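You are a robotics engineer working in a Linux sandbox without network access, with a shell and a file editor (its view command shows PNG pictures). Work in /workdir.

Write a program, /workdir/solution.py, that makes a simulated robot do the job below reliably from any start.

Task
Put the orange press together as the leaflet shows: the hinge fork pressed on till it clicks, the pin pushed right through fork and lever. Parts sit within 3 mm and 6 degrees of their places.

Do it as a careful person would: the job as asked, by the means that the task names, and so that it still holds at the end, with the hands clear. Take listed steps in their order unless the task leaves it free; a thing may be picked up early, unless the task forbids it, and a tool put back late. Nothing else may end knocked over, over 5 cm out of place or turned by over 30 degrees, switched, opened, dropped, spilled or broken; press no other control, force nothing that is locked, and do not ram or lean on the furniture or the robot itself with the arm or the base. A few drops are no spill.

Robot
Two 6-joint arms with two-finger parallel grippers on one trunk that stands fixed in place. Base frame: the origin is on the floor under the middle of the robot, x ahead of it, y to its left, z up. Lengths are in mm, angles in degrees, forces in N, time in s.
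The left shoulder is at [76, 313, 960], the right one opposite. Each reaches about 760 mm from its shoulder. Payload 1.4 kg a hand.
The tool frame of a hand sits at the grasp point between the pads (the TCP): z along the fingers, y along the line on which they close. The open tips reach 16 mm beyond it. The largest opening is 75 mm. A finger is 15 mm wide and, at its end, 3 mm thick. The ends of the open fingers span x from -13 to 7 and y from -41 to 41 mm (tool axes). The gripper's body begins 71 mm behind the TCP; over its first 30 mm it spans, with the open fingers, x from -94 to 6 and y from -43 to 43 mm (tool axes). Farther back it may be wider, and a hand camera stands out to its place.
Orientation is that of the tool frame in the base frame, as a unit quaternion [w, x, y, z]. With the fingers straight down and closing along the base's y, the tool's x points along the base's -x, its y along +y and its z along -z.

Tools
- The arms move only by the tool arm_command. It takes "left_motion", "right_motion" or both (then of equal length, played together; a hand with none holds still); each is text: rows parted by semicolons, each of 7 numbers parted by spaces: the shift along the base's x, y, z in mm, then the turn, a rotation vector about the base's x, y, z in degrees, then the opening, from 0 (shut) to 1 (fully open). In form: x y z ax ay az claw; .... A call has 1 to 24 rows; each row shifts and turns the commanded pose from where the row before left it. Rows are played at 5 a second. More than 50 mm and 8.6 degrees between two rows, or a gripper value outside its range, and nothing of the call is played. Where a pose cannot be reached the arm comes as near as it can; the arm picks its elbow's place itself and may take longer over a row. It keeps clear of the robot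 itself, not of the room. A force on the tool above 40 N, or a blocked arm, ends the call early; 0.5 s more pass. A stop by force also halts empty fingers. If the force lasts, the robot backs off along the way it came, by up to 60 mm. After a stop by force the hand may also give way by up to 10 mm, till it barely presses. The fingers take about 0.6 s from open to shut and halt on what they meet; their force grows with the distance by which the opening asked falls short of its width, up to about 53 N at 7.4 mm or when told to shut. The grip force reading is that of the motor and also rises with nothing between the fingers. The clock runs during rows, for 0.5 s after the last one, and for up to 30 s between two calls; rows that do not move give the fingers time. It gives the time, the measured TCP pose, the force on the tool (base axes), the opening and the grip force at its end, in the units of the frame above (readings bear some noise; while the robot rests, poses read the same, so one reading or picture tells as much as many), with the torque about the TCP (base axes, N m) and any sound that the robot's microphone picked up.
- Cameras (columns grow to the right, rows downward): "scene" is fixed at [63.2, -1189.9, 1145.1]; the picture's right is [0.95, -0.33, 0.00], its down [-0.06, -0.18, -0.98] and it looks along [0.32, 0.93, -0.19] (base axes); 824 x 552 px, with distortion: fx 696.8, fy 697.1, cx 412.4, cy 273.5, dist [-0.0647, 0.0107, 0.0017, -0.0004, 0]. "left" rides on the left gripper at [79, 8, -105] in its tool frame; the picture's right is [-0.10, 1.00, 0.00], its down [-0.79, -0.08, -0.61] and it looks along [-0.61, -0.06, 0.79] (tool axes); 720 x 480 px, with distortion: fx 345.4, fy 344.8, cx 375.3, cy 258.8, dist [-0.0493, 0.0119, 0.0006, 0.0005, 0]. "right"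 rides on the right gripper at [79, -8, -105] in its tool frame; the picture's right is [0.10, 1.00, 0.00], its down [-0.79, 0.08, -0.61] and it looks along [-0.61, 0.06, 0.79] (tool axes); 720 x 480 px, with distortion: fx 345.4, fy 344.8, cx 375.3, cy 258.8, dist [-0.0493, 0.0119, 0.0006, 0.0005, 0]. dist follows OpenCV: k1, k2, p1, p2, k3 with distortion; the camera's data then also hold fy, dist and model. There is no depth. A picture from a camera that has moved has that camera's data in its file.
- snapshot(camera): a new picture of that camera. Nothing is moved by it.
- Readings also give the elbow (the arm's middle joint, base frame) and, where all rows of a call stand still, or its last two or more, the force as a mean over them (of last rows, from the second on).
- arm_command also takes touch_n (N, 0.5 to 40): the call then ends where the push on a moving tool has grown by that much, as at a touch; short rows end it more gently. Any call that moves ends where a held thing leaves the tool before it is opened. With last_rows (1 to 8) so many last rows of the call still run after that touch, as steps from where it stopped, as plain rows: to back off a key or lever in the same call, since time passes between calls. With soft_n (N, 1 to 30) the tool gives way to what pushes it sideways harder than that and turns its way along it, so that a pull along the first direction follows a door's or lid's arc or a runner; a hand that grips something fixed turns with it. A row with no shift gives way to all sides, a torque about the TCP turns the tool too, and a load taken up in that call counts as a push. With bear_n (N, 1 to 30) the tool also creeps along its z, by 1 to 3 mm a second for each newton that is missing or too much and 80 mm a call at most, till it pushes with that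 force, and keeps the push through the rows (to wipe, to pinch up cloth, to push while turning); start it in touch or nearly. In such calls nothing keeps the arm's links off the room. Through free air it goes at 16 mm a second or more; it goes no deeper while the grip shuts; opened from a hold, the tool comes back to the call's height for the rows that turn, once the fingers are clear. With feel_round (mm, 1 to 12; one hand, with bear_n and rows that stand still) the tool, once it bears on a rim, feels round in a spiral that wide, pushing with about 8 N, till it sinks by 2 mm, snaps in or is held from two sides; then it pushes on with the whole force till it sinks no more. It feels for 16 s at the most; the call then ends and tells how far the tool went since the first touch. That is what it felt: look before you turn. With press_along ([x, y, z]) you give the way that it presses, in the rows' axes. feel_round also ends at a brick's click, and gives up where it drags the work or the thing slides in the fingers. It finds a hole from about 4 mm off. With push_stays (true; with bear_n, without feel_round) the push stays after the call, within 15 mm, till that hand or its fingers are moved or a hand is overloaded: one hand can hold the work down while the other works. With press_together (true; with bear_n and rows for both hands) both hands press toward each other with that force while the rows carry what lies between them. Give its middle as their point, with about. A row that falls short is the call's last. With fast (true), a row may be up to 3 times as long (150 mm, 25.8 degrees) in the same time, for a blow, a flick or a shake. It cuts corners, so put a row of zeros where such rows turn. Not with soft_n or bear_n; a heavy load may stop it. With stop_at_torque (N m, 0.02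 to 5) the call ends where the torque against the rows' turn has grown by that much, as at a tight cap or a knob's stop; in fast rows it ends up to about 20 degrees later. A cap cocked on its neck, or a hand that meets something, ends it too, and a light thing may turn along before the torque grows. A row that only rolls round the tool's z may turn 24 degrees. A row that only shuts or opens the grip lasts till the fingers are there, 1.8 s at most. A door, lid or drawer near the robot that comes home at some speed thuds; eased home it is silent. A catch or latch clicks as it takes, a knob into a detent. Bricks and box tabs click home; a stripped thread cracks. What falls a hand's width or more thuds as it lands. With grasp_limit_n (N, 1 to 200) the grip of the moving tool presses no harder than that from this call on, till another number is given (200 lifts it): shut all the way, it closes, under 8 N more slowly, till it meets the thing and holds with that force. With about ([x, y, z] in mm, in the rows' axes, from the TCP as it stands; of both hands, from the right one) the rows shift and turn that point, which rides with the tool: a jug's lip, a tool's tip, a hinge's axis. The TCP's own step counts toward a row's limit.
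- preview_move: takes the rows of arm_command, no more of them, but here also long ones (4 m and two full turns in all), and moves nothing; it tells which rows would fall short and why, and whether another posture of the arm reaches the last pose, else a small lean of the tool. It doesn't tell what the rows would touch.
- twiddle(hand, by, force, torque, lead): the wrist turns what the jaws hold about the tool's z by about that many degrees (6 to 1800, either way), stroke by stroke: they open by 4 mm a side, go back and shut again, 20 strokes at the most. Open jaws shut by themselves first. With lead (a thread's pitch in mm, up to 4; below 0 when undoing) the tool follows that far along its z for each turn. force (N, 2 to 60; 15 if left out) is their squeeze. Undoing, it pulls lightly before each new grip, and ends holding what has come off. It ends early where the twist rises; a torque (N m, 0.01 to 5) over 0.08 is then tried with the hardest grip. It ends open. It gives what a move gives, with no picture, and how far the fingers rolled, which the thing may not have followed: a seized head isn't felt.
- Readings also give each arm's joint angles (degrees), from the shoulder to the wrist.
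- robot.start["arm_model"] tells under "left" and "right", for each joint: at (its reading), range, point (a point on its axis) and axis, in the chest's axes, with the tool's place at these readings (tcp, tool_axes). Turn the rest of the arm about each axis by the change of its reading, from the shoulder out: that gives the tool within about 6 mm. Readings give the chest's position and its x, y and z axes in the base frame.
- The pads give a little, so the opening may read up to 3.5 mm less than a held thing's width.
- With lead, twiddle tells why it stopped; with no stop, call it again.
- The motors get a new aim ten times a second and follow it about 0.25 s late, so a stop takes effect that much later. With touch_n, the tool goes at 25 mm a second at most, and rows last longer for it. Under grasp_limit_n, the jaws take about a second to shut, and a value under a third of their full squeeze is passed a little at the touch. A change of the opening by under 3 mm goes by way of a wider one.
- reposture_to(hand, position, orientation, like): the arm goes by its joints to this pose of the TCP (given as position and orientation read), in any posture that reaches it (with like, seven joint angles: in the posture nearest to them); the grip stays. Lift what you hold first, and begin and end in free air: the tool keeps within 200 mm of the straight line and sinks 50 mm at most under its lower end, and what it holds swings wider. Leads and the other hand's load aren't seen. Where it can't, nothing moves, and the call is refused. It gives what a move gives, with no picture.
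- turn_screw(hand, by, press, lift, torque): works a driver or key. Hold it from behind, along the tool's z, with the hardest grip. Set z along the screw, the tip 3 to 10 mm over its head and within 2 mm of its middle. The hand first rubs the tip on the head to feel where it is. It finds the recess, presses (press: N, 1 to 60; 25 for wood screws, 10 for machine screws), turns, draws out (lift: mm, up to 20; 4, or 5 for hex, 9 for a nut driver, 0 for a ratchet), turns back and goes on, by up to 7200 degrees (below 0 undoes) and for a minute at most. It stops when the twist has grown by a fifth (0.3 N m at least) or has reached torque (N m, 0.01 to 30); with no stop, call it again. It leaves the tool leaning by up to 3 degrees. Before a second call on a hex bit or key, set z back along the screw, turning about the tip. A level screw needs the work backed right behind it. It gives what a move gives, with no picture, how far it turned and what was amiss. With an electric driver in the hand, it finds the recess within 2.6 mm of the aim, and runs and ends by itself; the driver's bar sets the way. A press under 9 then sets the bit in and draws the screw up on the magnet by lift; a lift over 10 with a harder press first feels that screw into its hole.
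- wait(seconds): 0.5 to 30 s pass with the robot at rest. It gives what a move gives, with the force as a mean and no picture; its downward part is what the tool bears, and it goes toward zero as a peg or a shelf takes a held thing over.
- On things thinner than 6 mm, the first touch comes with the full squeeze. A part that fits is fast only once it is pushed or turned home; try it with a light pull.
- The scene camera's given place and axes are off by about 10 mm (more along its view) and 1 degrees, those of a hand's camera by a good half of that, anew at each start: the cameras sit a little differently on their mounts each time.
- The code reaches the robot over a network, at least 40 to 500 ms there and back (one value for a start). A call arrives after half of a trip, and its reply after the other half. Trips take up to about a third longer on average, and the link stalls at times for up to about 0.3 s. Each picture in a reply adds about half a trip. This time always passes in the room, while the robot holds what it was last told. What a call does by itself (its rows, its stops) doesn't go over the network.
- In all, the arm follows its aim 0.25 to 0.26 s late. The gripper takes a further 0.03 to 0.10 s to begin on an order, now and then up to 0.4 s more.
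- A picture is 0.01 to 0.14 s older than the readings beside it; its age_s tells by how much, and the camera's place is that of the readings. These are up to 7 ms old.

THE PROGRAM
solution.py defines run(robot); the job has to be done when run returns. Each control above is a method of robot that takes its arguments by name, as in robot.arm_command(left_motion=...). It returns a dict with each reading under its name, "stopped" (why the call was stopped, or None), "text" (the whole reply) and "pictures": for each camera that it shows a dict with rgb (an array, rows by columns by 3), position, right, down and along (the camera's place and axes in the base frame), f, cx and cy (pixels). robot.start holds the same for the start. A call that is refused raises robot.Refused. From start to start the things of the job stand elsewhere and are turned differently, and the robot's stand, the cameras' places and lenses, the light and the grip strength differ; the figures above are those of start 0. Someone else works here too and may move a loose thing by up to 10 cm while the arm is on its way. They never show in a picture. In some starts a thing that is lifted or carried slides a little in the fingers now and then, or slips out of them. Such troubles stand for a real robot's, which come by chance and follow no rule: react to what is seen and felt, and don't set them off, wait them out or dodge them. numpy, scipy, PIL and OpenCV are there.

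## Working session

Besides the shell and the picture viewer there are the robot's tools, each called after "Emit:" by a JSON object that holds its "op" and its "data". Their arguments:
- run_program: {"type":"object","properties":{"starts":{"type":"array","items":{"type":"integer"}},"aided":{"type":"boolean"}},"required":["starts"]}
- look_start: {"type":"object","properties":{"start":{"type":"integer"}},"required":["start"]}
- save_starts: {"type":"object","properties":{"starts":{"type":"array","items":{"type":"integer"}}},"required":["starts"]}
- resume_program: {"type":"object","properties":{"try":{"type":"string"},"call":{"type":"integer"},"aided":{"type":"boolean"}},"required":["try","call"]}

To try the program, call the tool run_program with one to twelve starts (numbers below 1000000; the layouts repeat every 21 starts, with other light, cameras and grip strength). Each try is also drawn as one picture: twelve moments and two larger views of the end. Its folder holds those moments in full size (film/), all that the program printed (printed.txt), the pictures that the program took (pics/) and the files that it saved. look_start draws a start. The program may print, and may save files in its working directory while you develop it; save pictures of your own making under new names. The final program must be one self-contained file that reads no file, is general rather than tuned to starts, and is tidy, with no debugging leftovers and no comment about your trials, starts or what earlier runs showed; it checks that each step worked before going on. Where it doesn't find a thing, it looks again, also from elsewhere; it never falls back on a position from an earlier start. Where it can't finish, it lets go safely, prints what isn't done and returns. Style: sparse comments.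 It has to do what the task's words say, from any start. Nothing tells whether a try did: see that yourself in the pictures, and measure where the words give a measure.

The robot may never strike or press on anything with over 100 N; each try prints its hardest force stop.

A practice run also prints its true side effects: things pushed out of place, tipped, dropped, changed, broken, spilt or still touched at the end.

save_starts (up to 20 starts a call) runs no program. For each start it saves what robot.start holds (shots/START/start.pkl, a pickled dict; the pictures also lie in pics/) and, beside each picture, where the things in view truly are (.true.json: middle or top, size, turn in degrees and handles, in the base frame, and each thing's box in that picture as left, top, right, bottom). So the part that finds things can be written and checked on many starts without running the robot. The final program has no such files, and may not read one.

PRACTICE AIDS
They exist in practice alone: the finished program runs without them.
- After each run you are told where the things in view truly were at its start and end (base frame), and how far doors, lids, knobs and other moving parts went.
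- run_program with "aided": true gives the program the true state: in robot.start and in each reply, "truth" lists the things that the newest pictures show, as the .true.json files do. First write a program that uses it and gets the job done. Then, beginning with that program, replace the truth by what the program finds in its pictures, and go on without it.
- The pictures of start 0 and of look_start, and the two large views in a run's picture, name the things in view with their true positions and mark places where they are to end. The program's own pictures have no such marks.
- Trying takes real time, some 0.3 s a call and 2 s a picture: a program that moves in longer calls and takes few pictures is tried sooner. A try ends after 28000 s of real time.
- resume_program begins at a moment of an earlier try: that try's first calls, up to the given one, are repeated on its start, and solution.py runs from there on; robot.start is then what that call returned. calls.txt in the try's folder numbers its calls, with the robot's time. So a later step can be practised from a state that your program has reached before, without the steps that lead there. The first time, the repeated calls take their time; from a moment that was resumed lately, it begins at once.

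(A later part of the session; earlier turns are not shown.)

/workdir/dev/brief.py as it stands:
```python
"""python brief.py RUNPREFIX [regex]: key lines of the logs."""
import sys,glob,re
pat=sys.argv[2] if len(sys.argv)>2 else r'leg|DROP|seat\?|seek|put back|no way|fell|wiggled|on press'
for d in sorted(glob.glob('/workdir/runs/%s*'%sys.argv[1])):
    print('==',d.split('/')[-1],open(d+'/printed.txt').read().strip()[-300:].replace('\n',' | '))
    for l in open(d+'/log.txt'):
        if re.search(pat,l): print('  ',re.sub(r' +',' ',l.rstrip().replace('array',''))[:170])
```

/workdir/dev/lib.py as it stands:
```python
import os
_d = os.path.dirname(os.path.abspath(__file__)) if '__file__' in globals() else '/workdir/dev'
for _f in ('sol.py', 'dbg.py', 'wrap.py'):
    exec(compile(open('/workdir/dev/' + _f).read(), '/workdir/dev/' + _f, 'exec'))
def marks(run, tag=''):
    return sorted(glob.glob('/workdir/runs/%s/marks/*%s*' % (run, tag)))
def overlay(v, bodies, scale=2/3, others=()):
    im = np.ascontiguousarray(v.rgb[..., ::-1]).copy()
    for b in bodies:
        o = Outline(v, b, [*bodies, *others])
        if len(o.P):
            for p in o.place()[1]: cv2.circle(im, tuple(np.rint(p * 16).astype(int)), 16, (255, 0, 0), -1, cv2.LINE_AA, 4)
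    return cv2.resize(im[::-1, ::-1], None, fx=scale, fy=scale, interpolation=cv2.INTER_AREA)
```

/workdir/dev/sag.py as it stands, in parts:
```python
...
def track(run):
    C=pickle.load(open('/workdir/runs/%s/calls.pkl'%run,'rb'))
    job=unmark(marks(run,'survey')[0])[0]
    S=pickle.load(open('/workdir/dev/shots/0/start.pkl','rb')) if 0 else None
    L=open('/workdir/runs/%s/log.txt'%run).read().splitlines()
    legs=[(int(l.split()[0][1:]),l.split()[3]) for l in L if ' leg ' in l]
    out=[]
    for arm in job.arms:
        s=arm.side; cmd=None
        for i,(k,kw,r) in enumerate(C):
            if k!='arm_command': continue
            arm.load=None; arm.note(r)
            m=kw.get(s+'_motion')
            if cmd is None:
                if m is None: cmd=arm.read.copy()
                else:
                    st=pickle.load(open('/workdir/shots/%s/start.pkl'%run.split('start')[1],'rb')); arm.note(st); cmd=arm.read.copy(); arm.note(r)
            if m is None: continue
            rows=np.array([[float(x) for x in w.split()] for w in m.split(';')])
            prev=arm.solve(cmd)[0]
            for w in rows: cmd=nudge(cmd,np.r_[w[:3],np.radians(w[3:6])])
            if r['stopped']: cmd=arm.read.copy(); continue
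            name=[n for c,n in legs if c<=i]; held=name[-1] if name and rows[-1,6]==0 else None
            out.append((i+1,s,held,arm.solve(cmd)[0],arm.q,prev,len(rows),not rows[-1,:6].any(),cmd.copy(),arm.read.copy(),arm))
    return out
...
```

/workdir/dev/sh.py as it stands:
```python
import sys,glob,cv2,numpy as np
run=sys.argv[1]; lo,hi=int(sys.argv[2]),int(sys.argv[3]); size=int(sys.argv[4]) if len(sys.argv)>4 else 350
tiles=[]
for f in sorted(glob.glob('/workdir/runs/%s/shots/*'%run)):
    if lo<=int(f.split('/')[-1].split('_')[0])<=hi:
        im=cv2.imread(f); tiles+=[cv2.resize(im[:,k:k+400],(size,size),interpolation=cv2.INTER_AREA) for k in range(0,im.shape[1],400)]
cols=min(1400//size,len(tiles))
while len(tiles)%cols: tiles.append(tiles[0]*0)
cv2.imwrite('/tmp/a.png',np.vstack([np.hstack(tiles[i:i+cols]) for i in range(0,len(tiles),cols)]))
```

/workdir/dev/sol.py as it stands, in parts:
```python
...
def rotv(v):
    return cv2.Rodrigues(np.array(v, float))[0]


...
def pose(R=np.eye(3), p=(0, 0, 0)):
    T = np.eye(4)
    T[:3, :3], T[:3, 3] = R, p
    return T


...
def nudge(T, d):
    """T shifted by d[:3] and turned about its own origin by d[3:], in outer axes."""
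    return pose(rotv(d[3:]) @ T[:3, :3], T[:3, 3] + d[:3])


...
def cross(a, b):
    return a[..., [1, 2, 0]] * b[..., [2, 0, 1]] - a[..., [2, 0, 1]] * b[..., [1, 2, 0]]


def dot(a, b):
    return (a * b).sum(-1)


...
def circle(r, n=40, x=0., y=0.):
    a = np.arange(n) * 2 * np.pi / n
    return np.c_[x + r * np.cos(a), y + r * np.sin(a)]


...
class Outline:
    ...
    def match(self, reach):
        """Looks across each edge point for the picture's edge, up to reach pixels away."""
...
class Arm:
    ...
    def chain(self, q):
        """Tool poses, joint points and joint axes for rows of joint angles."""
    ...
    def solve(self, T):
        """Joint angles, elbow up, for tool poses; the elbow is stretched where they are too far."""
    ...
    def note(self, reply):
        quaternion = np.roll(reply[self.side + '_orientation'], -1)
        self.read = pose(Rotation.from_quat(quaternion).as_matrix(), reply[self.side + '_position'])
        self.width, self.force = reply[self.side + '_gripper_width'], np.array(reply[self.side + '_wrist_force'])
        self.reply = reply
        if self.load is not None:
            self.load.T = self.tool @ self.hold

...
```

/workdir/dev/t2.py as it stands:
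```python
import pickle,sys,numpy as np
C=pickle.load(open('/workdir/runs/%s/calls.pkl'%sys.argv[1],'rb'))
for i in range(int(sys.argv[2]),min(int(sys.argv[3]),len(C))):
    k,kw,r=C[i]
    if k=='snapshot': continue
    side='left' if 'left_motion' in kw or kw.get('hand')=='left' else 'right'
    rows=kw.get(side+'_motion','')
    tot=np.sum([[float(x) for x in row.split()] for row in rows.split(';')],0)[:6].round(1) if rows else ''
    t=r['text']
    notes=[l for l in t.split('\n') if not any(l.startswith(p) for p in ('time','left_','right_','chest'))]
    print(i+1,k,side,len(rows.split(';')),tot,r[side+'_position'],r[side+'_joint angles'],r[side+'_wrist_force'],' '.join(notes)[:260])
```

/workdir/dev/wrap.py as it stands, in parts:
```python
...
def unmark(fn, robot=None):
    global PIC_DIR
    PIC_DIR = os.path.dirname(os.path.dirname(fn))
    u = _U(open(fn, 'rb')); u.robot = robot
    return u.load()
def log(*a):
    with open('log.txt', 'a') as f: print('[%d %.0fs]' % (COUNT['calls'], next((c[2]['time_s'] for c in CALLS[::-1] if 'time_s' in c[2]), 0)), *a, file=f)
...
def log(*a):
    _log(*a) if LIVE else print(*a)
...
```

```bash
cd /workdir/dev; sort -k3 -n /tmp/mem.txt | grep Mem | tail -1; pkill -f "sleep 60"; python brief.py 020_start46 'leg|DROP|seek|put back|no way|fell|on press|UNSURE|anchor|search|stopped|found|respot|MOVED' | cut -c1-150;  python brief.py 020_start56 'leg|DROP|seek|put back|no way|fell|on press|UNSURE|anchor|search|stopped|found pin|MOVED' | cut -c1-150; python brief.py 020_start26 'leg|DROP|seek|put back|no way|fell|on press|UNSURE|anchor|search|stopped|MOVED' | cut -c1-150
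```

```text
Mem:            3984        2275        1480          13         457        1709
== 020_start46 STUCK the ring cannot be reached | cpu 45 missing ['ring', 'funnel', 'strainer', 'fork', 'lever', 'pin']
   [45 121s] found lever 0.87 [467.1 234.6 777.3]
   [45 121s] found ring 0.94 [ 715.7 -207.4 756.6]
   [45 121s] found funnel 0.85 [572.2 374.1 771.5]
   [45 121s] found strainer 0.87 [437.1 375. 764.9]
   [45 121s] found sleeve 0.92 [ 342.4 -229.2 776.9]
   [45 121s] found fork 0.77 [ 443. -252. 767.9]
   [45 121s] found pin 0.76 [ 441. -114.3 748.7]
   [45 121s] leg sleeve left hops 1 cost 3.3 grasp [ 0. 4.7 57.3] [ 1. -0. 0.] [-0. -0.8 -0.6] 0.0 0.0
   [48 142s] respot sleeve 0.98 [-0.2 1.2 4.4 0.2 0.5 -0.3]
   [53 147s] respot sleeve 0.89 [-0.5 -1.4 -0.6 -0.4 -0.4 -3.8]
   [57 151s] respot sleeve 0.72 [ 1.4 -0.1 0.5 -0. 0.1 1.3]
   [61 155s] respot sleeve 0.80 [-2.3 0.5 -0.3 -0.4 -0.4 -7.8]
   [62 157s] leg sleeve right hops 1 cost 3.6 grasp [ 0. 3.7 58. ] [ 1. -0. 0.] [-0. -0.6 -0.8] 0.0 0.0
   [67 172s] respot sleeve 0.95 [-0.1 3.3 -3.3 0.6 0.5 10.2]
   [68 173s] leg sleeve right hops 1 cost 4.2 grasp [ 0. 3.7 58. ] [ 1. -0. 0.] [-0. -0.6 -0.8] 0.0 0.0
   [70 175s] respot sleeve 0.96 [ 0.5 -2. 0. -0.3 -0.3 -0.1]
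   [74 180s] respot sleeve 0.88 [-0.2 0.7 -0.6 -0. 0.2 1.5]
== 020_start56 STUCK the pin cannot be reached | cpu 245 missing ['pin']
   [48 117s] found pin 0.80 [ 206.7 -179.1 749.5]
   [48 117s] leg sleeve right hops 1 cost 1.4 grasp [ 0. 0.2 71.1] [ 1. -0. 0.] [-0. -0.2 -1. ] 0.0 0.0
   [93 189s] leg ring left hops 1 cost 3.2 grasp [ 0. -4.7 31.3] [-1. -0. -0.] [ 0. 0.8 -0.6] 0.0 0.0
   [274 418s] UNSURE
   [275 420s] put back
   [275 420s] no way left [ 72.5 57.9 51.7 26.7 80.4 -18.6]
   [276 425s] no way left [ 72.5 57.9 51.7 26.7 80.4 -18.6]
   [283 442s] seek ring 0.91 (([584.5, 81.9, 756.4]), ([-0., -0., 1.]))
   [283 442s] leg ring left hops 2 cost 10.2 grasp [-85.3 -43.5 17.5] [0. 1. 0.] [ 0.5 -0. -0.9] 0.0 0.0
   [314 487s] leg ring right hops 1 cost 1.7 grasp [ 0. 1. 33.] [-1. -0. -0.] [ 0. 0. -1.] 0.0 0.0
   [349 540s] leg funnel right hops 1 cost 1.3 grasp [-10.9 -44.2 59.2] [0.2 1. 0. ] [ 0.6 -0.1 -0.8] 0.0 0.0
   [386 595s] leg strainer left hops 1 cost 1.3 grasp [-4.5 5.4 36.9] [0.8 0.6 0. ] [ 0.4 -0.5 -0.8] 0.0 0.0
   [435 662s] leg fork right hops 1 cost 3.0 grasp [ 3. 2. 26.7] [-1. -0. -0.] [ 0. -0.2 -1. ] 0.0 0.0
   [471 724s] leg lever right hops 1 cost 3.4 grasp [-138.7 1.7 62.5] [ 0. -1. 0.3] [-0.5 -0.2 -0.8] 0.0 0.0
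   [481 744s] search 0.56 [ 0.1 -1.7 -0.9 -0.5 0.4 0.1]
   [616 890s] on press lever 0.71 [ 2.9 3.6 0.7 -0.5 0.6 0.8]
   [616 890s] on press lever 0.53 [ 2.5 2.5 -0.9 0.7 -1.5 1.1]
   [616 890s] on press lever 0.17 [-0.7 1.4 7.6 1.1 2.7 -0.1]
   [616 890s] on press lever 0.20 [ 6.9 8.9 3.8 3.4 -8. 0.5]
   [616 890s] leg lever right hops 1 cost 0.6 grasp [-58.9 0. 61.2] [ 0. -1. 0.] [-0.2 0. -1. ] 0.0 0.0
   [658 955s] on press lever 0.79 [ 2.2 1.6 1.3 -1.2 1.2 0.1]
   [658 955s] on press lever 0.79 [ 2.2 1.6 1.1 -1.1 1.1 0.1]
   [658 955s] on press lever 0.55 [ 2.5 1. -1. 1. -1.5 0.7]
   [658 955s] on press lever 0.79 [ 2.1 1.6 1.5 -1.2 1.3 0. ]
   [658 955s] leg lever right hops 1 cost 0.7 grasp [-57.5 0. 61. ] [ 0. -1. 0.] [-0.4 0. -0.9] 0.0 0.0
   [700 1020s] on press lever 0.77 [ 2.6 0.9 1.2 -1.6 1.2 0.9]
   [700 1020s] on press lever 0.59 [ 1.9 1.7 -1.6 0.8 -0.9 0.1]
   [700 1020s] on press lever 0.37 [-0.3 0. 7.4 1.2 1.3 0. ]
   [700 1020s] on press lever 0.78 [ 2.6 0.9 1.4 -1.7 1.3 0.9]
   [700 1020s] leg lever right hops 1 cost 0.7 grasp [-58.9 0. 61.2] [ 0. -1. 0.] [-0.2 0. -1. ] 0.0 0.0
   [742 1081s] on press lever 0.74 [ 1.7 0.6 0.8 -1.4 1. -0. ]
   [742 1081s] on press lever 0.67 [ 1.6 0.3 -0.3 -0.8 0.4 0.1]
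   [742 1081s] on press lever 0.35 [ 1.7 0.7 4.8 -0. -1.1 0.1]
   [742 1081s] on press lever 0.74 [ 2. 0.9 1.2 -1.5 1.1 -0. ]
   [742 1081s] leg lever right hops 1 cost 0.7 grasp [-58.9 0. 61.2] [ 0. -1. 0.] [-0.2 0. -1. ] 0.0 0.0
== 020_start26 done | cpu 201 missing []
   [45 121s] leg sleeve right hops 1 cost 2.3 grasp [-0. -2.6 58.6] [-1. 0. 0.] [ 0. 0.5 -0.9] 0.0 0.0
   [99 206s] leg ring right hops 2 cost 7.6 grasp [-0.1 0. 23.1] [-0. -1. -0.] [-0.2 0. -1. ] 0.0 0.0
   [119 245s] leg ring right hops 1 cost 2.3 grasp [ 0. -2.6 32.6] [-1. -0. -0.] [ 0. 0.5 -0.9] 0.0 0.0
   [167 312s] leg funnel left hops 1 cost 0.9 grasp [ 4.8 45.2 59.2] [0.2 1. 0. ] [ 0.6 -0.1 -0.8] 0.0 0.0
   [170 322s] search 0.50 [-42.5 -40.7 0.7 0.4 -0.3 3.7]
   [173 331s] seek funnel 0.82 (([628.3, 272.6, 768.8]), ([-0., 0., 1.]))
   [173 331s] leg funnel left hops 1 cost 0.9 grasp [-36.8 -26.8 59.2] [0.8 0.6 0. ] [ 0.4 -0.5 -0.8] 0.0 0.0
   [207 383s] leg strainer left hops 1 cost 1.9 grasp [-4.5 5.4 36.9] [0.8 0.6 0. ] [ 0.4 -0.5 -0.8] 0.0 0.0
   [247 450s] leg fork right hops 1 cost 2.9 grasp [ 3. -2.1 26.7] [-1. -0. -0.] [ 0. 0.5 -0.9] 0.0 0.0
   [291 522s] leg lever right hops 1 cost 5.6 grasp [-53. 0. 57.8] [ 0. -1. 0.] [-0.9 0. -0.5] 0.0 0.0
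   [332 592s] leg pin left hops 1 cost 5.5 grasp [ 0. -19.3 8.4] [-1. 0. 0.] [ 0. 0.6 -0.8] 0.0 0.8
   [519 866s] UNSURE
   [520 872s] put back
   [528 891s] seek pin 0.66 (([ 428.6, -102.5, 748.9]), ([0., 0., 1.]))
   [530 895s] seek pin 0.72 (([ 431.9, -102.8, 748.6]), ([-0., -0., 1.]))
   [530 895s] leg pin left hops 1 cost 7.4 grasp [ 0. -19.3 8.4] [-1. 0. 0.] [ 0. 0.6 -0.8] 0.0 0.8
   [650 1072s] PRESS MOVED? 0.5655055891568094 [ 2.7 -5.2 0. 0. 0. 7.5]
   [667 1111s] on press pin 0.71 [-1.5 -2. -0.6 2.4 -1.4 -2.6]
   [667 1111s] on press pin 0.68 [-2.6 -1.5 0.4 2.3 -1.9 -2. ]
   [667 1111s] on press pin 0.68 [-3.6 -1. 1.2 4.3 -0.5 0.6]
   [667 1111s] on press pin 0.84 [-2.3 -0.7 0.3 11.8 -2.1 1.1]
   [667 1111s] leg pin right hops 1 cost 2.6 grasp [ 0. -17.5 9. ] [-1. 0. 0.] [ 0. 0.5 -0.9] 3.0 0.8
   [675 1129s] search 0.56 [ 0.7 0.2 -0.4 0.8 -0.2 0. ]
```

```bash
cd /workdir/dev; cat > lg.py <<'E'
"""lg.py RUN lo hi regex"""
import sys,re
run,lo,hi,pat=sys.argv[1],int(sys.argv[2]),int(sys.argv[3]),sys.argv[4]
for l in open('/workdir/runs/%s/log.txt'%run):
    m=re.match(r'\[(\d+) \d+s\]',l)
    if m and lo<=int(m.group(1))<=hi and re.search(pat,l): print(m.group(1),re.sub(r' +',' ',l[m.end():].rstrip().replace('array','')).replace('[ ','[').replace(' ]',']')[:int(sys.argv[5]) if len(sys.argv)>5 else 110])
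E
python lg.py 020_start26 332 667 'entered|home|feel|seat\? (pin|lever|fork)' | head -70
```

```text
332  seat? fork -1.6 [0.6 0.1 0.] 1.2
332  seat? lever 1.2 [-0.4 0.2 0.] 1.4
332  seat? pin 152.9 [-12.1 0. 158.4] 96.7
342  feel 0.73 [0. -0.2 -0.1 -0. 0.5 0.2]
345  feel 0.70 [0.2 0.2 -0.3 -0.2 -0.1 -0.2]
359  entered 0 1.0 [-4.6 0. 4.7] 2.0 [-3.2 1.3 -1.]
374  entered 0 0.8 [-3.5 0. 4.5] 2.4 [-2.1 0.4 0.3]
393  entered 0 0.8 [-6.2 0. 6.9] 2.5 [-2.1 0.6 -0.6]
413  entered 0 0.2 [-3.8 0. 4.7] 2.0 [-3.2 1. -0.6]
437  entered 0 -0.6 [-0.8 0. 0.3] 1.9 [-7.8 6.8 2.1]
441  entered 4 -1.0 [-0.9 0. 0.3] 3.0 [-9.6 7.3 3.7]
445  entered 7 -3.9 [-2.1 0. -0.5] 1.3 [-8.9 7.7 4.1]
462  entered 0 0.3 [-2.7 0. 5.3] 2.4 [-3.5 0.9 -0.1]
484  entered 0 0.5 [-4.9 0. 5.2] 2.0 [-2.5 1.3 0.6]
516  feel 0.05 [-0.2 0.1 0. -0. -0.2 -0.1]
516  feel 0.06 [6.7 -0. 4.9 -0.1 1.4 -0.1]
516  feel 0.07 [6. 0. 6.1 -0.1 24.8 0.1]
516  feel 0.05 [6.9 -0. 3.6 0. 2.7 -0.]
530  seat? pin 155.8 [-14.7 0. 158.1] 94.7
541  feel 0.73 [0.2 -0.1 -0.3 0.1 0.2 -0.]
544  feel 0.72 [0.1 0. -0.2 0.1 -0.4 0.2]
562  entered 0 0.6 [-4.2 0. 5.3] 2.4 [-3. 1.7 0.5]
588  entered 0 0.6 [-2.2 0. 4.3] 1.8 [-4.1 1.3 0.2]
610  entered 0 1.0 [-6.2 0. 6.5] 2.5 [-2.7 1.7 0.2]
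627  entered 0 0.4 [-3.8 0. 5.3] 2.3 [-3. 1.5 -0.5]
639  entered 0 -0.8 [-0.6 0. 0.4] 2.4 [-9.6 7. 2.9]
643  entered 4 -1.1 [-0.7 0. 0.2] 2.7 [-8.3 6.5 3.2]
647  entered 7 -6.2 [-3.4 0. 0.5] 1.8 [-2.4 1.3 0.7]
650  home 5 27.8 [-0.5 0. 0.5] 8.4 [-9.3 7. 3.]
654  home 10 9.6 [0.8 0. 0.6] 2.1 [1.2 0.1 -0.2]
658  home 10 0.8 [1.2 0. 0.1] 2.2 [-6.6 5. 3.7]
663  seat? pin 2.2 [-0.2 0. -1.8] 11.4
667  seat? pin 2.4 [0.1 0. -2.6] 12.0
```

```bash
cd /workdir/dev; python lg.py 020_start26 345 376 'poised|measure|entered' 200| cut -c1-40,130-220;  python t2.py 020_start26 348 360 | cut -c1-210; python sh.py 020_start26 356 359 350; cp /tmp/a.png /tmp/b.png;  python sh.py 020_start26 434 441 350; python -c "
import cv2,numpy as np
a=cv2.imread('/tmp/b.png');b=cv2.imread('/tmp/a.png');cv2.imwrite('/tmp/a.png',np.vstack([a,b]))"
```

```text
348  measure 0.99/217 0.75/65 0.73/147 064/79 0.76/77 [0.5 1.5 0.6] [0.9 -0.8 -0.2]
352  measure 0.98/196 0.77/75 0.78/172 063/43 0.72/75 [-1.3 -1.2 0.4] [-0.4 0.1 0.6]
352  poised 0.3 4.0 [-1.8 0. -1.2] 0.8
356  measure 0.99/197 0.79/79 0.77/172 066/43 0.71/68 [-0. 0.3 0.2] [-0. 0.2 0.1]
356  poised 0.6 2.1 [-0.3 0. -0.4] 0.3
359  measure 0.90/197 0.75/79 0.79/176 065/41 0.77/69 [-0.9 -0.5 0.3] [0. 0.1 -0.]
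359  entered 0 1.0 [-4.6 0. 4.7] 2.0 [-3
363  measure 0.97/198 0.77/80 0.79/173 070/42 0.73/65 [0.9 0.5 -0.1] [0. 0. -0.1]
363  poised 0.5 1.1 [2.3 0. -1.1] 0.7
366  measure 0.99/195 0.78/79 0.79/166 069/45 0.77/70 [0. -0.2 0.3] [0.1 0.1 0.1]
366  poised 0.4 2.8 [0.9 0. -0.2] 0.7
371  measure 0.94/194 0.75/80 0.75/172 072/41 0.71/70 [-0. 0.2 -0.4] [-0. 0.1 -0.1]
371  poised 0.5 2.7 [0.9 0. -1.8] 0.2
374  measure 0.92/192 0.77/79 0.78/176 068/42 0.77/73 [-0.9 -0.5 0.2] [-0. 0. -0.]
374  entered 0 0.8 [-3.5 0. 4.5] 2.4 [-2
349 arm_command left 5 [ 8.8 -1.6 -0.3  0.2  0.9  0.5] [494.4, -109.6, 916.2] [37.7, 37.2, 0.0, 102.6, -26.6, 84.1, 71.7] [0.7, 0.0, 0.6] left joints allow a turn about the tool's z of: [190.0, -40.0]
350 arm_command left 5 [ 2.3  1.1  0.7 -0.4 -0.4  0. ] [497.4, -108.4, 917.1] [37.3, 37.5, 0.0, 102.7, -27.7, 83.8, 71.9] [-0.7, 1.4, 0.1] left joints allow a turn about the tool's z of: [190.0, -40.0]
353 arm_command left 5 [ 1.   1.5 -1.   0.7  0.1  0.2] [496.6, -107.3, 916.1] [37.4, 37.3, 0.0, 102.8, -27.1, 84.1, 71.5] [-1.5, 0.3, 0.0] left joints allow a turn about the tool's z of: [190.0, -40.0]
354 arm_command left 5 [ 1.4  0.4  0.4  0.   0.1 -0. ] [499.2, -106.9, 916.0] [37.2, 37.6, 0.0, 102.2, -26.8, 84.0, 71.5] [-1.6, 0.1, -0.4] left joints allow a turn about the tool's z of: [190.0, -40.0]
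357 arm_command left 7 [10.1  0.2  0.   0.   0.   0. ] [501.7, -109.4, 912.5] [36.8, 38.8, 0.0, 100.1, -24.8, 82.3, 71.3] [-3.2, 1.3, -1.0] left joints allow a turn about the tool's z of: [190.0, -40.0]
360 arm_command left 5 [-12.4   0.5   0.4   0.5   0.1   0.3] [496.6, -106.4, 917.2] [37.5, 36.8, 0.0, 102.6, -25.9, 84.9, 71.3] [-0.6, 0.1, 0.1] left joints allow a turn about the tool's z of: [190.0, -40.0]
```

View /tmp/a.png

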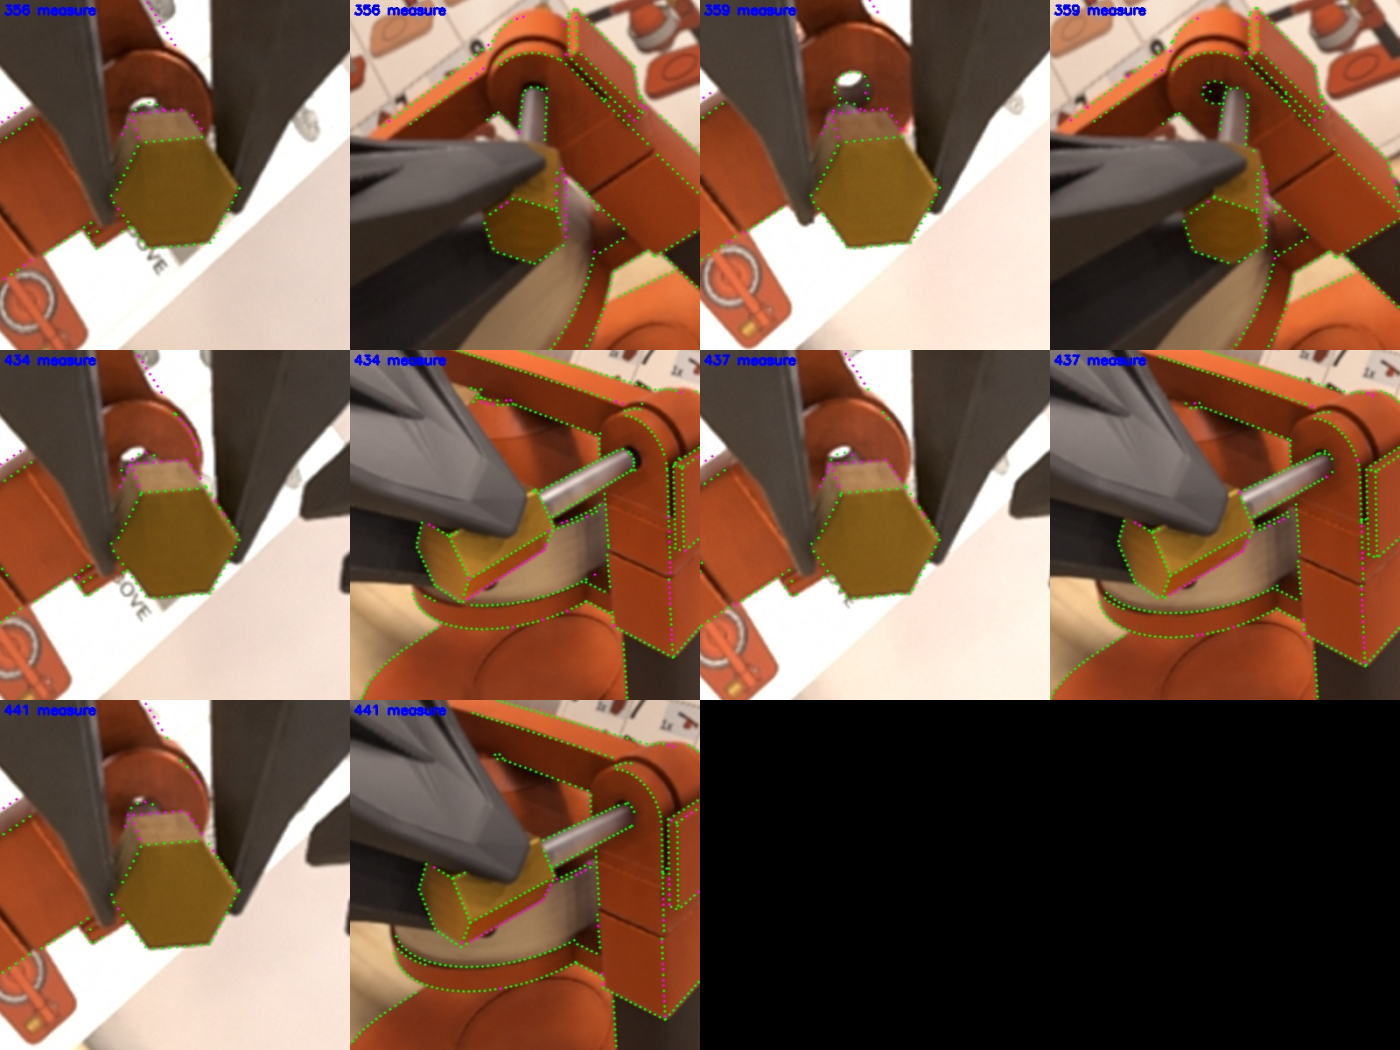

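```bash
cd /workdir/dev; cat > t6.py <<'E'
exec(open('lib.py').read())
np.set_printoptions(precision=2)
pts=[]
for run in ('020_start26','020_start56','020_start28','019_start21','019_start40'):
    C=pickle.load(open('/workdir/runs/%s/calls.pkl'%run,'rb'))
    job=unmark(marks(run,'survey')[0])[0]
    for a in job.arms:
        a.load=None; cmd=None; D=[];Tq=[]
        for k,kw,r in C:
            if k=='reposture_to' and kw['hand']==a.side: break
            if k!='arm_command' or a.side+'_motion' not in kw: continue
            a.note(r)
            if cmd is None: cmd=a.read.copy(); continue
            for row in kw[a.side+'_motion'].split(';'):
                d=np.array(row.split()[:6],float); d[3:]=np.radians(d[3:]); cmd=nudge(cmd,d)
            T,P,A=a.chain(a.q)
            F,M=np.array(r[a.side+'_wrist_force']),np.array(r[a.side+'_ft_torque'])
            tau=dot(A[0],cross(T[0,:3,3]-P[0],F))/1000+A[0]@M
            D.append((cmd.copy(),a.q)); Tq.append(tau)
        Tq=np.array(Tq)
        def res(x):
            dq=np.degrees(a.solve(np.array([nudge(c,np.r_[x[:3],0,0,0])@pose(rotv(x[3:6]/57.3)) for c,_ in D]))-np.array([q for _,q in D]))
            return (dq+Tq*x[6:]).ravel()
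        s=least_squares(res,np.r_[np.zeros(6),.6,.6,1.7,5.5,6.5,12],loss='soft_l1',f_scale=.2)
        print(run,a.side,len(D),s.x[6:],'res',np.median(np.abs(s.fun.reshape(-1,6)),0)*1.5,'tau sd',np.median(np.abs(Tq),0)*1.5)
E
python t6.py
```

```text
020_start26 left 276 [0.25 0.41 0.72 0.64 0.42 1.52] res [0.35 0.31 0.42 0.47 0.51 0.24] tau sd [0.35 0.39 0.6  0.28 0.13 0.03]
020_start26 right 157 [0.02 0.58 0.25 0.07 1.55 0.66] res [0.12 0.49 0.51 0.5  0.3  0.15] tau sd [0.27 0.38 0.46 0.3  0.09 0.05]
020_start56 left 219 [0.07 0.39 0.33 0.17 0.48 1.22] res [0.21 0.54 0.62 0.6  0.33 0.19] tau sd [0.31 0.52 0.44 0.26 0.1  0.06]
020_start56 right 208 [ 0.34  0.59  0.55 -0.16  1.97  4.23] res [0.17 0.39 0.39 0.43 0.42 0.25] tau sd [0.26 0.4  0.46 0.25 0.12 0.06]
020_start28 left 152 [0.06 0.66 0.53 0.5  1.35 2.22] res [0.12 0.41 0.68 0.9  0.35 0.26] tau sd [0.28 0.61 0.59 0.31 0.11 0.07]
020_start28 right 142 [ 0.06  0.41  0.35 -0.07  0.76  0.39] res [0.14 0.41 0.43 0.55 0.19 0.23] tau sd [0.27 0.43 0.43 0.19 0.1  0.05]
019_start21 left 118 [-0.03  0.85  0.66  1.32  0.91  4.97] res [0.12 0.37 0.5  1.34 0.28 0.34] tau sd [0.34 0.8  0.71 0.38 0.15 0.11]
019_start21 right 141 [0.28 0.28 0.31 0.12 0.71 0.1 ] res [0.21 0.49 0.57 0.58 0.34 0.23] tau sd [0.29 0.48 0.44 0.36 0.1  0.05]
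019_start40 left 108 [ 0.01  0.42  0.35 -0.09  0.29  0.81] res [0.16 0.56 0.79 0.58 0.24 0.29] tau sd [0.29 0.41 0.39 0.26 0.11 0.04]
019_start40 right 82 [ 0.1   0.55  0.03 -0.02 -0.5   1.07] res [0.13 0.37 0.4  0.34 0.23 0.25] tau sd [0.22 0.44 0.39 0.28 0.09 0.04]
```

```bash
cd /workdir/dev; cat > t6.py <<'E'
exec(open('lib.py').read())
np.set_printoptions(precision=2)
im=np.zeros((800,1200,3),np.uint8); cols=[(0,255,0),(255,128,0),(0,128,255),(255,255,255),(255,0,255),(0,255,255)]
n=0
for run in ('020_start26','019_start35','019_start40'):
    C=pickle.load(open('/workdir/runs/%s/calls.pkl'%run,'rb'))
    job=unmark(marks(run,'survey')[0])[0]
    for a in job.arms:
        a.load=None; cmd=None; D=[];Tq=[]
        for k,kw,r in C:
            if k=='reposture_to' and kw['hand']==a.side: break
            if k!='arm_command' or a.side+'_motion' not in kw: continue
            a.note(r)
            if cmd is None: cmd=a.read.copy(); continue
            for row in kw[a.side+'_motion'].split(';'):
                d=np.array(row.split()[:6],float); d[3:]=np.radians(d[3:]); cmd=nudge(cmd,d)
            T,P,A=a.chain(a.q)
            F,M=np.array(r[a.side+'_wrist_force']),np.array(r[a.side+'_ft_torque'])
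            tau=dot(A[0],cross(T[0,:3,3]-P[0],F))/1000+A[0]@M
            D.append(np.degrees(a.solve(cmd)[0]-a.q)); Tq.append(tau)
        D,Tq=np.array(D),np.array(Tq); D-=np.median(D,0)
        for j in range(6):
            sc=[40,40,60,120,200,300][j]
            for x,y in zip(-Tq[:,j],D[:,j]):
                cv2.circle(im,(int(j%3*400+200+np.clip(x*sc,-199,199)),int(j//3*400+200-np.clip(y*35,-199,199))),1,cols[n],-1)
            s=[.6,.6,1.7,5.5,6.5,12][j]
            cv2.line(im,(j%3*400+20,int(j//3*400+200+180/sc*s*35)),(j%3*400+380,int(j//3*400+200-180/sc*s*35)),(90,90,90))
        n+=1
cv2.imwrite('/tmp/a.png',im)
E
python t6.py
```

```text
(no output)
```

View /tmp/a.png

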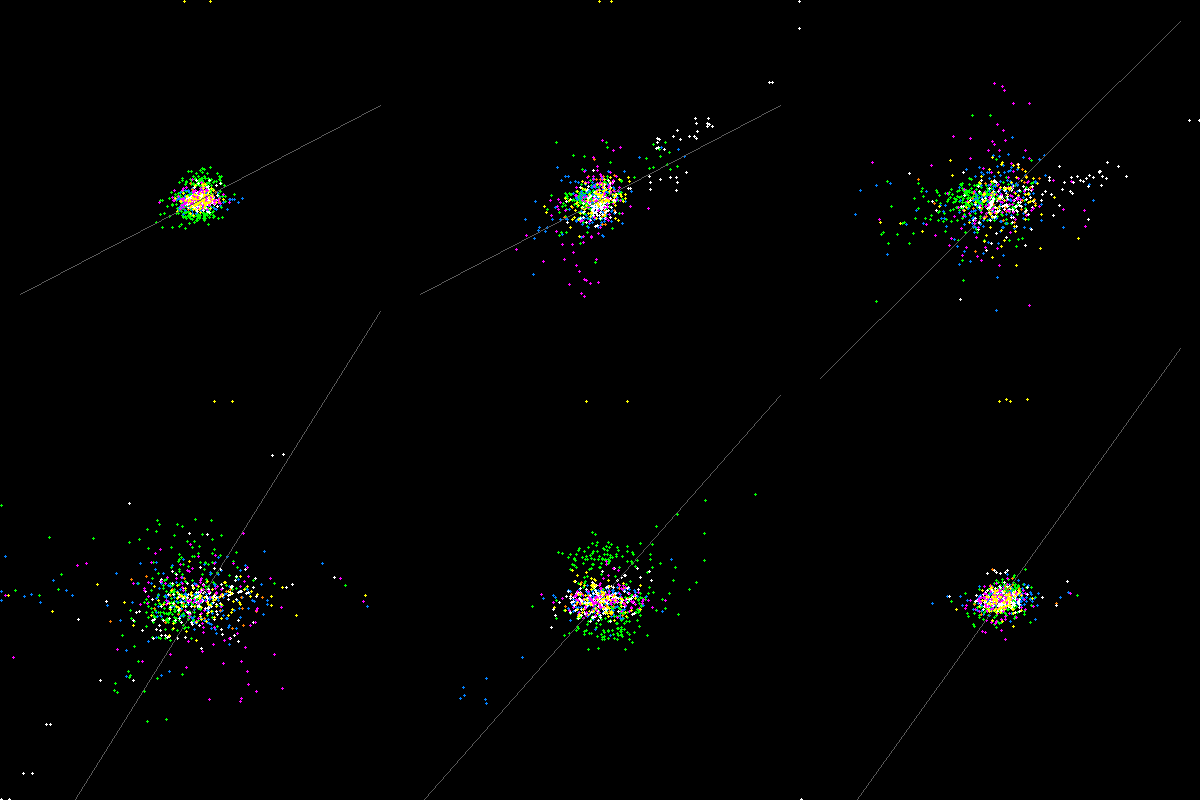

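```bash
cd /workdir/dev; cat > t7.py <<'E'
exec(open('lib.py').read())
np.set_printoptions(precision=1)
for run,side,picks in (('020_start26',0,(354,357,432,435,438,439,442,443,637,641,645)),('019_start35',1,(70,73,80,87,94,101)),('019_start21',1,(374,377,380,383,386))):
    C=pickle.load(open('/workdir/runs/%s/calls.pkl'%run,'rb'))
    a=unmark(marks(run,'survey')[0])[0].arms[side]
    a.load=None; cmd=None; D=[];out=[]
    for i,(k,kw,r) in enumerate(C):
        if k=='reposture_to' and kw['hand']==a.side: break
        if k!='arm_command' or a.side+'_motion' not in kw: continue
        a.note(r)
        if cmd is None: cmd=a.read.copy(); continue
        for row in kw[a.side+'_motion'].split(';'):
            d=np.array(row.split()[:6],float); d[3:]=np.radians(d[3:]); cmd=nudge(cmd,d)
        T,P,A=a.chain(a.q)
        F,M=np.array(r[a.side+'_wrist_force']),np.array(r[a.side+'_ft_torque'])
        tau=dot(A[0],cross(T[0,:3,3]-P[0],F))/1000+A[0]@M
        D.append(np.degrees(a.solve(cmd)[0]-a.q))
        if i+1 in picks: out.append((i+1,D[-1],-tau,F,M*10))
    for i,d,t,F,M in out: print(i,'dq',d-np.median(D,0),'tau',t,'F',F,'10M',M)
E
python t7.py
```

```text
354 dq [ 0.2 -0.  -0.1  0.   0.  -0.3] tau [-0.6 -0.3 -0.5 -0.2  0.2 -0. ] F [-1.6  0.1 -0.4] 10M [-0.2  0.3 -0.1]
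357 dq [-0.2  0.2 -0.5 -0.6  1.2 -0.4] tau [-0.7 -0.7 -1.2 -0.5  0.3  0.1] F [-3.2  1.3 -1. ] 10M [ 0.1 -0.3  0.5]
432 dq [ 0.  -0.1  0.  -0.2 -0.2 -0. ] tau [ 0.3 -0.2 -0.3 -0.1 -0.1  0. ] F [-0.3  0.9 -0.3] 10M [-0.4 -0.1  0.2]
435 dq [-0.   0.6 -0.7 -1.3  0.9 -0.1] tau [ 0.1  0.9 -1.6 -0.5  0.3  0. ] F [-7.8  6.8  2.1] 10M [-0.1 -1.1  2.9]
438 dq [ 0.1  1.2 -1.  -2.2  2.4  0. ] tau [-0.   1.2 -1.7 -0.6  0.4  0. ] F [-9.   7.5  2.7] 10M [ 0.1 -1.4  3.2]
439 dq [ 0.2  1.  -0.5 -2.6  2.8  0.1] tau [-0.3  1.7 -1.4 -0.5  0.5 -0. ] F [-9.6  7.3  3.7] 10M [ 0.3 -1.1  3.2]
442 dq [ 0.2  1.4 -1.  -2.6  3.   0.4] tau [-0.7  1.7 -2.  -0.7  0.8  0. ] F [-12.1   8.8   3.9] 10M [-0.2 -1.4  3.1]
443 dq [ 0.1  0.9 -0.4 -2.2  2.1  0.3] tau [ 0.2  1.9 -1.1 -0.4  0.3 -0. ] F [-8.9  7.7  4.1] 10M [ 0.8 -1.1  4. ]
637 dq [-0.4  0.9 -0.7 -1.8  0.5  0.4] tau [-0.5  1.3 -1.6 -0.5  0.5  0. ] F [-9.6  7.   2.9] 10M [-0.7 -1.7  2.9]
641 dq [-0.5  1.2 -0.1 -3.5  1.6  0.7] tau [-0.1  1.5 -1.2 -0.4  0.3  0. ] F [-8.3  6.5  3.2] 10M [ 0.8 -1.6  3.7]
645 dq [-0.8  0.2  0.4 -2.1  1.   0.5] tau [-0.4  0.3 -0.4 -0.1  0.2  0. ] F [-2.4  1.3  0.7] 10M [ 0.5 -0.4  0.5]
70 dq [-0.1 -0.2 -0.2  0.4 -0.1  0.1] tau [ 0.3  0.3  1.   0.7 -0.2  0.1] F [ 3.2 -0.1  0.8] 10M [-0.3  0.1  0.4]
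73 dq [-0.   0.3  0.4 -1.1 -0.1  0.1] tau [-0.   0.7  0.2 -0.3  0.   0. ] F [-0.8 -0.3  2.8] 10M [-0.1  0.8  0.3]
80 dq [ 0.4  2.2  0.3 -2.3  0.7  0.4] tau [-0.1  2.7  0.3 -0.8  0.2  0. ] F [-5.6 -1.9  8.9] 10M [ 4.1 -5.2  1.3]
87 dq [ 0.5  3.4  0.6 -3.6  0.9  0.8] tau [-0.1  4.3  0.8 -1.3  0.2  0. ] F [-7.3 -2.6 14.4] 10M [ 4.5 -5.4  1.5]
94 dq [ 0.5  4.9  0.8 -5.   0.8  0.8] tau [ 0.5  5.8  1.7 -1.4  0.   0. ] F [-7.  -4.2 19. ] 10M [ 5.6 -4.7  1.2]
101 dq [ 0.4  6.5  2.3 -8.5  0.5  0.8] tau [-0.1  8.7  3.2 -1.8  0.3 -0. ] F [-8.8 -2.9 28.6] 10M [ 5.6 -4.7  1.5]
374 dq [ 0.1  0.6 -0.8 -0.4  0.5  0.2] tau [-0.4 -0.5 -0.7 -0.4  0.1 -0. ] F [-2.  -0.1 -0.9] 10M [ 0.3 -0.7 -0.2]
377 dq [-0.5  1.3 -0.9 -2.7  0.7 -0. ] tau [-1.  -0.2 -1.2 -1.1  0.1  0. ] F [-6.  -0.7 -0.2] 10M [-0.8 -1.9 -0.8]
380 dq [-0.9  1.5 -0.6 -4.1  0.3 -0.4] tau [-1.1  0.3 -2.1 -2.3  0.   0.1] F [-12.4  -3.6   0.7] 10M [ 0.5 -3.8 -0.7]
383 dq [-0.9  1.7 -0.8 -4.5  0.7 -0.4] tau [-0.5  0.4 -1.9 -2.2 -0.1  0.1] F [-11.7  -4.4   0.9] 10M [ 0.6 -3.6 -0.4]
386 dq [-1.   2.3 -1.9 -4.7  0.6 -0.4] tau [-1.6  1.4 -0.4 -1.3  0.2 -0. ] F [-8.8 -0.8  2.6] 10M [ 0.1 -2.3 -0.9]
```

```bash
cd /workdir/dev; python lg.py 020_start56 93 274 'entered' | head -12;  python lg.py 020_start56 471 790 'entered|home|seat\? (lever|pin|funnel|strainer)' | tail -42; python sh.py 020_start56 612 616 350
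```

```text
127  entered 0 -0.1 [0.5 -2. 0.] 0.4 [-1.1 1.2 3.7]
131  entered 4 -0.2 [0.2 -1.8 0.] 0.8 [-5.7 5.9 3.]
135  entered 7 -0.4 [0. -1.6 0.] 0.9 [-1.9 2.2 4.3]
155  entered 0 0.6 [1.7 -7.2 0.] 1.5 [0.4 -0.8 0.1]
176  entered 0 -1.0 [-0.6 -0.9 0.] 0.4 [0.2 -1.2 3.5]
180  entered 4 -1.1 [-0.7 -0.8 0.] 0.6 [-1.6 1.5 2.6]
184  entered 7 -1.0 [-0.5 -0.8 0.] 1.0 [-1.4 1.1 4.9]
205  entered 0 0.1 [-1.2 -6.7 0.] 1.4 [1.4 -1.2 1.3]
229  entered 0 -0.6 [-1.7 -1.9 0.] 0.3 [0. 0.1 3.3]
584  home 5 -0.0 [2.2 1.2 0.] 1.2 [0.6 0.8 0.1]
587  home 10 -0.1 [1.9 1.4 0.] 1.2 [0.9 2.1 1.3]
590  home 14 0.6 [2.7 2.5 0.] 1.1 [-0.7 2.8 0.]
597  home 20 0.8 [2.6 1.9 0.] 2.2 [2.2 3.3 6.3]
604  home 30 2.1 [4.8 3. 0.] 4.2 [-0.2 3.5 10.5]
607  home 45 1.8 [6.1 3.1 0.] 7.3 [-1.4 4.7 16.3]
616  seat? lever 0.8 [5. 0.5 0.] 1.1
631  home 5 0.1 [4. 0. 0.] 1.1 [1.6 1.1 0.4]
634  home 10 0.4 [3.3 -0.1 0.] 1.6 [2.6 2.2 3.]
637  home 14 0.1 [2.9 -0.2 0.] 0.7 [1.7 2.4 3.6]
640  home 20 -0.4 [2.7 -0.4 0.] 0.7 [0.3 2.1 4.9]
643  home 30 -1.9 [3. -0.2 0.] 1.0 [-0.1 1.9 7.7]
649  home 45 -0.3 [3.8 -0.6 0.] 1.2 [-1.7 0.3 12.8]
654  seat? lever 1.1 [4. -0.7 0.] 2.1
658  seat? lever 1.5 [3.6 -0.3 0.] 1.8
673  home 5 -0.4 [3. -0.5 0.] 0.8 [-0.1 1. -1.5]
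676  home 10 -0.7 [3. -0.4 0.] 2.1 [2.3 1.3 2.8]
679  home 14 -1.3 [2.6 -0.4 0.] 0.6 [1. 1.3 2.7]
682  home 20 -1.5 [2.4 -0.4 0.] 0.6 [0.3 1.5 2.8]
685  home 30 -2.1 [2.1 -0.6 0.] 0.7 [-0.9 1.4 7.3]
691  home 45 0.1 [3.5 -0.6 0.] 2.0 [-2.9 0.4 10.4]
696  seat? lever 0.6 [3.8 -0.5 0.] 2.0
700  seat? lever 1.4 [3.6 -0.9 0.] 2.3
715  home 5 0.5 [2.7 -0.6 0.] 0.9 [1.3 0.7 0.1]
718  home 10 0.5 [2.3 -0.7 0.] 1.4 [1. -0.1 1.4]
721  home 14 -0.9 [1.6 -0.7 0.] 0.5 [0.8 1.4 2.8]
724  home 20 -1.2 [1.4 -0.6 0.] 0.8 [1.1 1.4 5.4]
727  home 30 -2.1 [1.2 -0.7 0.] 0.9 [2.1 3.3 8.5]
733  home 45 -0.3 [2.3 -0.7 0.] 1.3 [-2.1 0.8 11.8]
738  seat? lever 0.8 [3.1 -0.7 0.] 2.0
742  seat? lever 1.2 [3.1 -0.5 0.] 1.8
757  home 5 0.3 [1.9 -0.7 0.] 1.2 [0.3 -0.2 -0.6]
760  home 10 0.3 [1.7 -0.7 0.] 1.7 [1.3 1.6 1.]
763  home 14 -0.1 [1.6 -0.7 0.] 0.7 [1. 1.4 2.6]
766  home 20 -1.3 [0.8 -0.6 0.] 0.4 [0.2 2.9 5.6]
769  home 30 -2.2 [0.4 -0.5 0.] 0.9 [0.8 1.6 9.7]
774  seat? lever -0.3 [0.7 -0.7 0.] 1.0
774  seat? lever -0.3 [0.7 -0.7 0.] 1.0
778  seat? funnel 0.3 [0.6 -1.4 0.] 1.1
778  seat? strainer -0.3 [0.2 0.1 0.] 1.4
778  seat? lever 0.6 [1.8 -0.8 0.] 1.9
778  seat? pin 139.8 [-96.3 0. 157.8] 30.0
```

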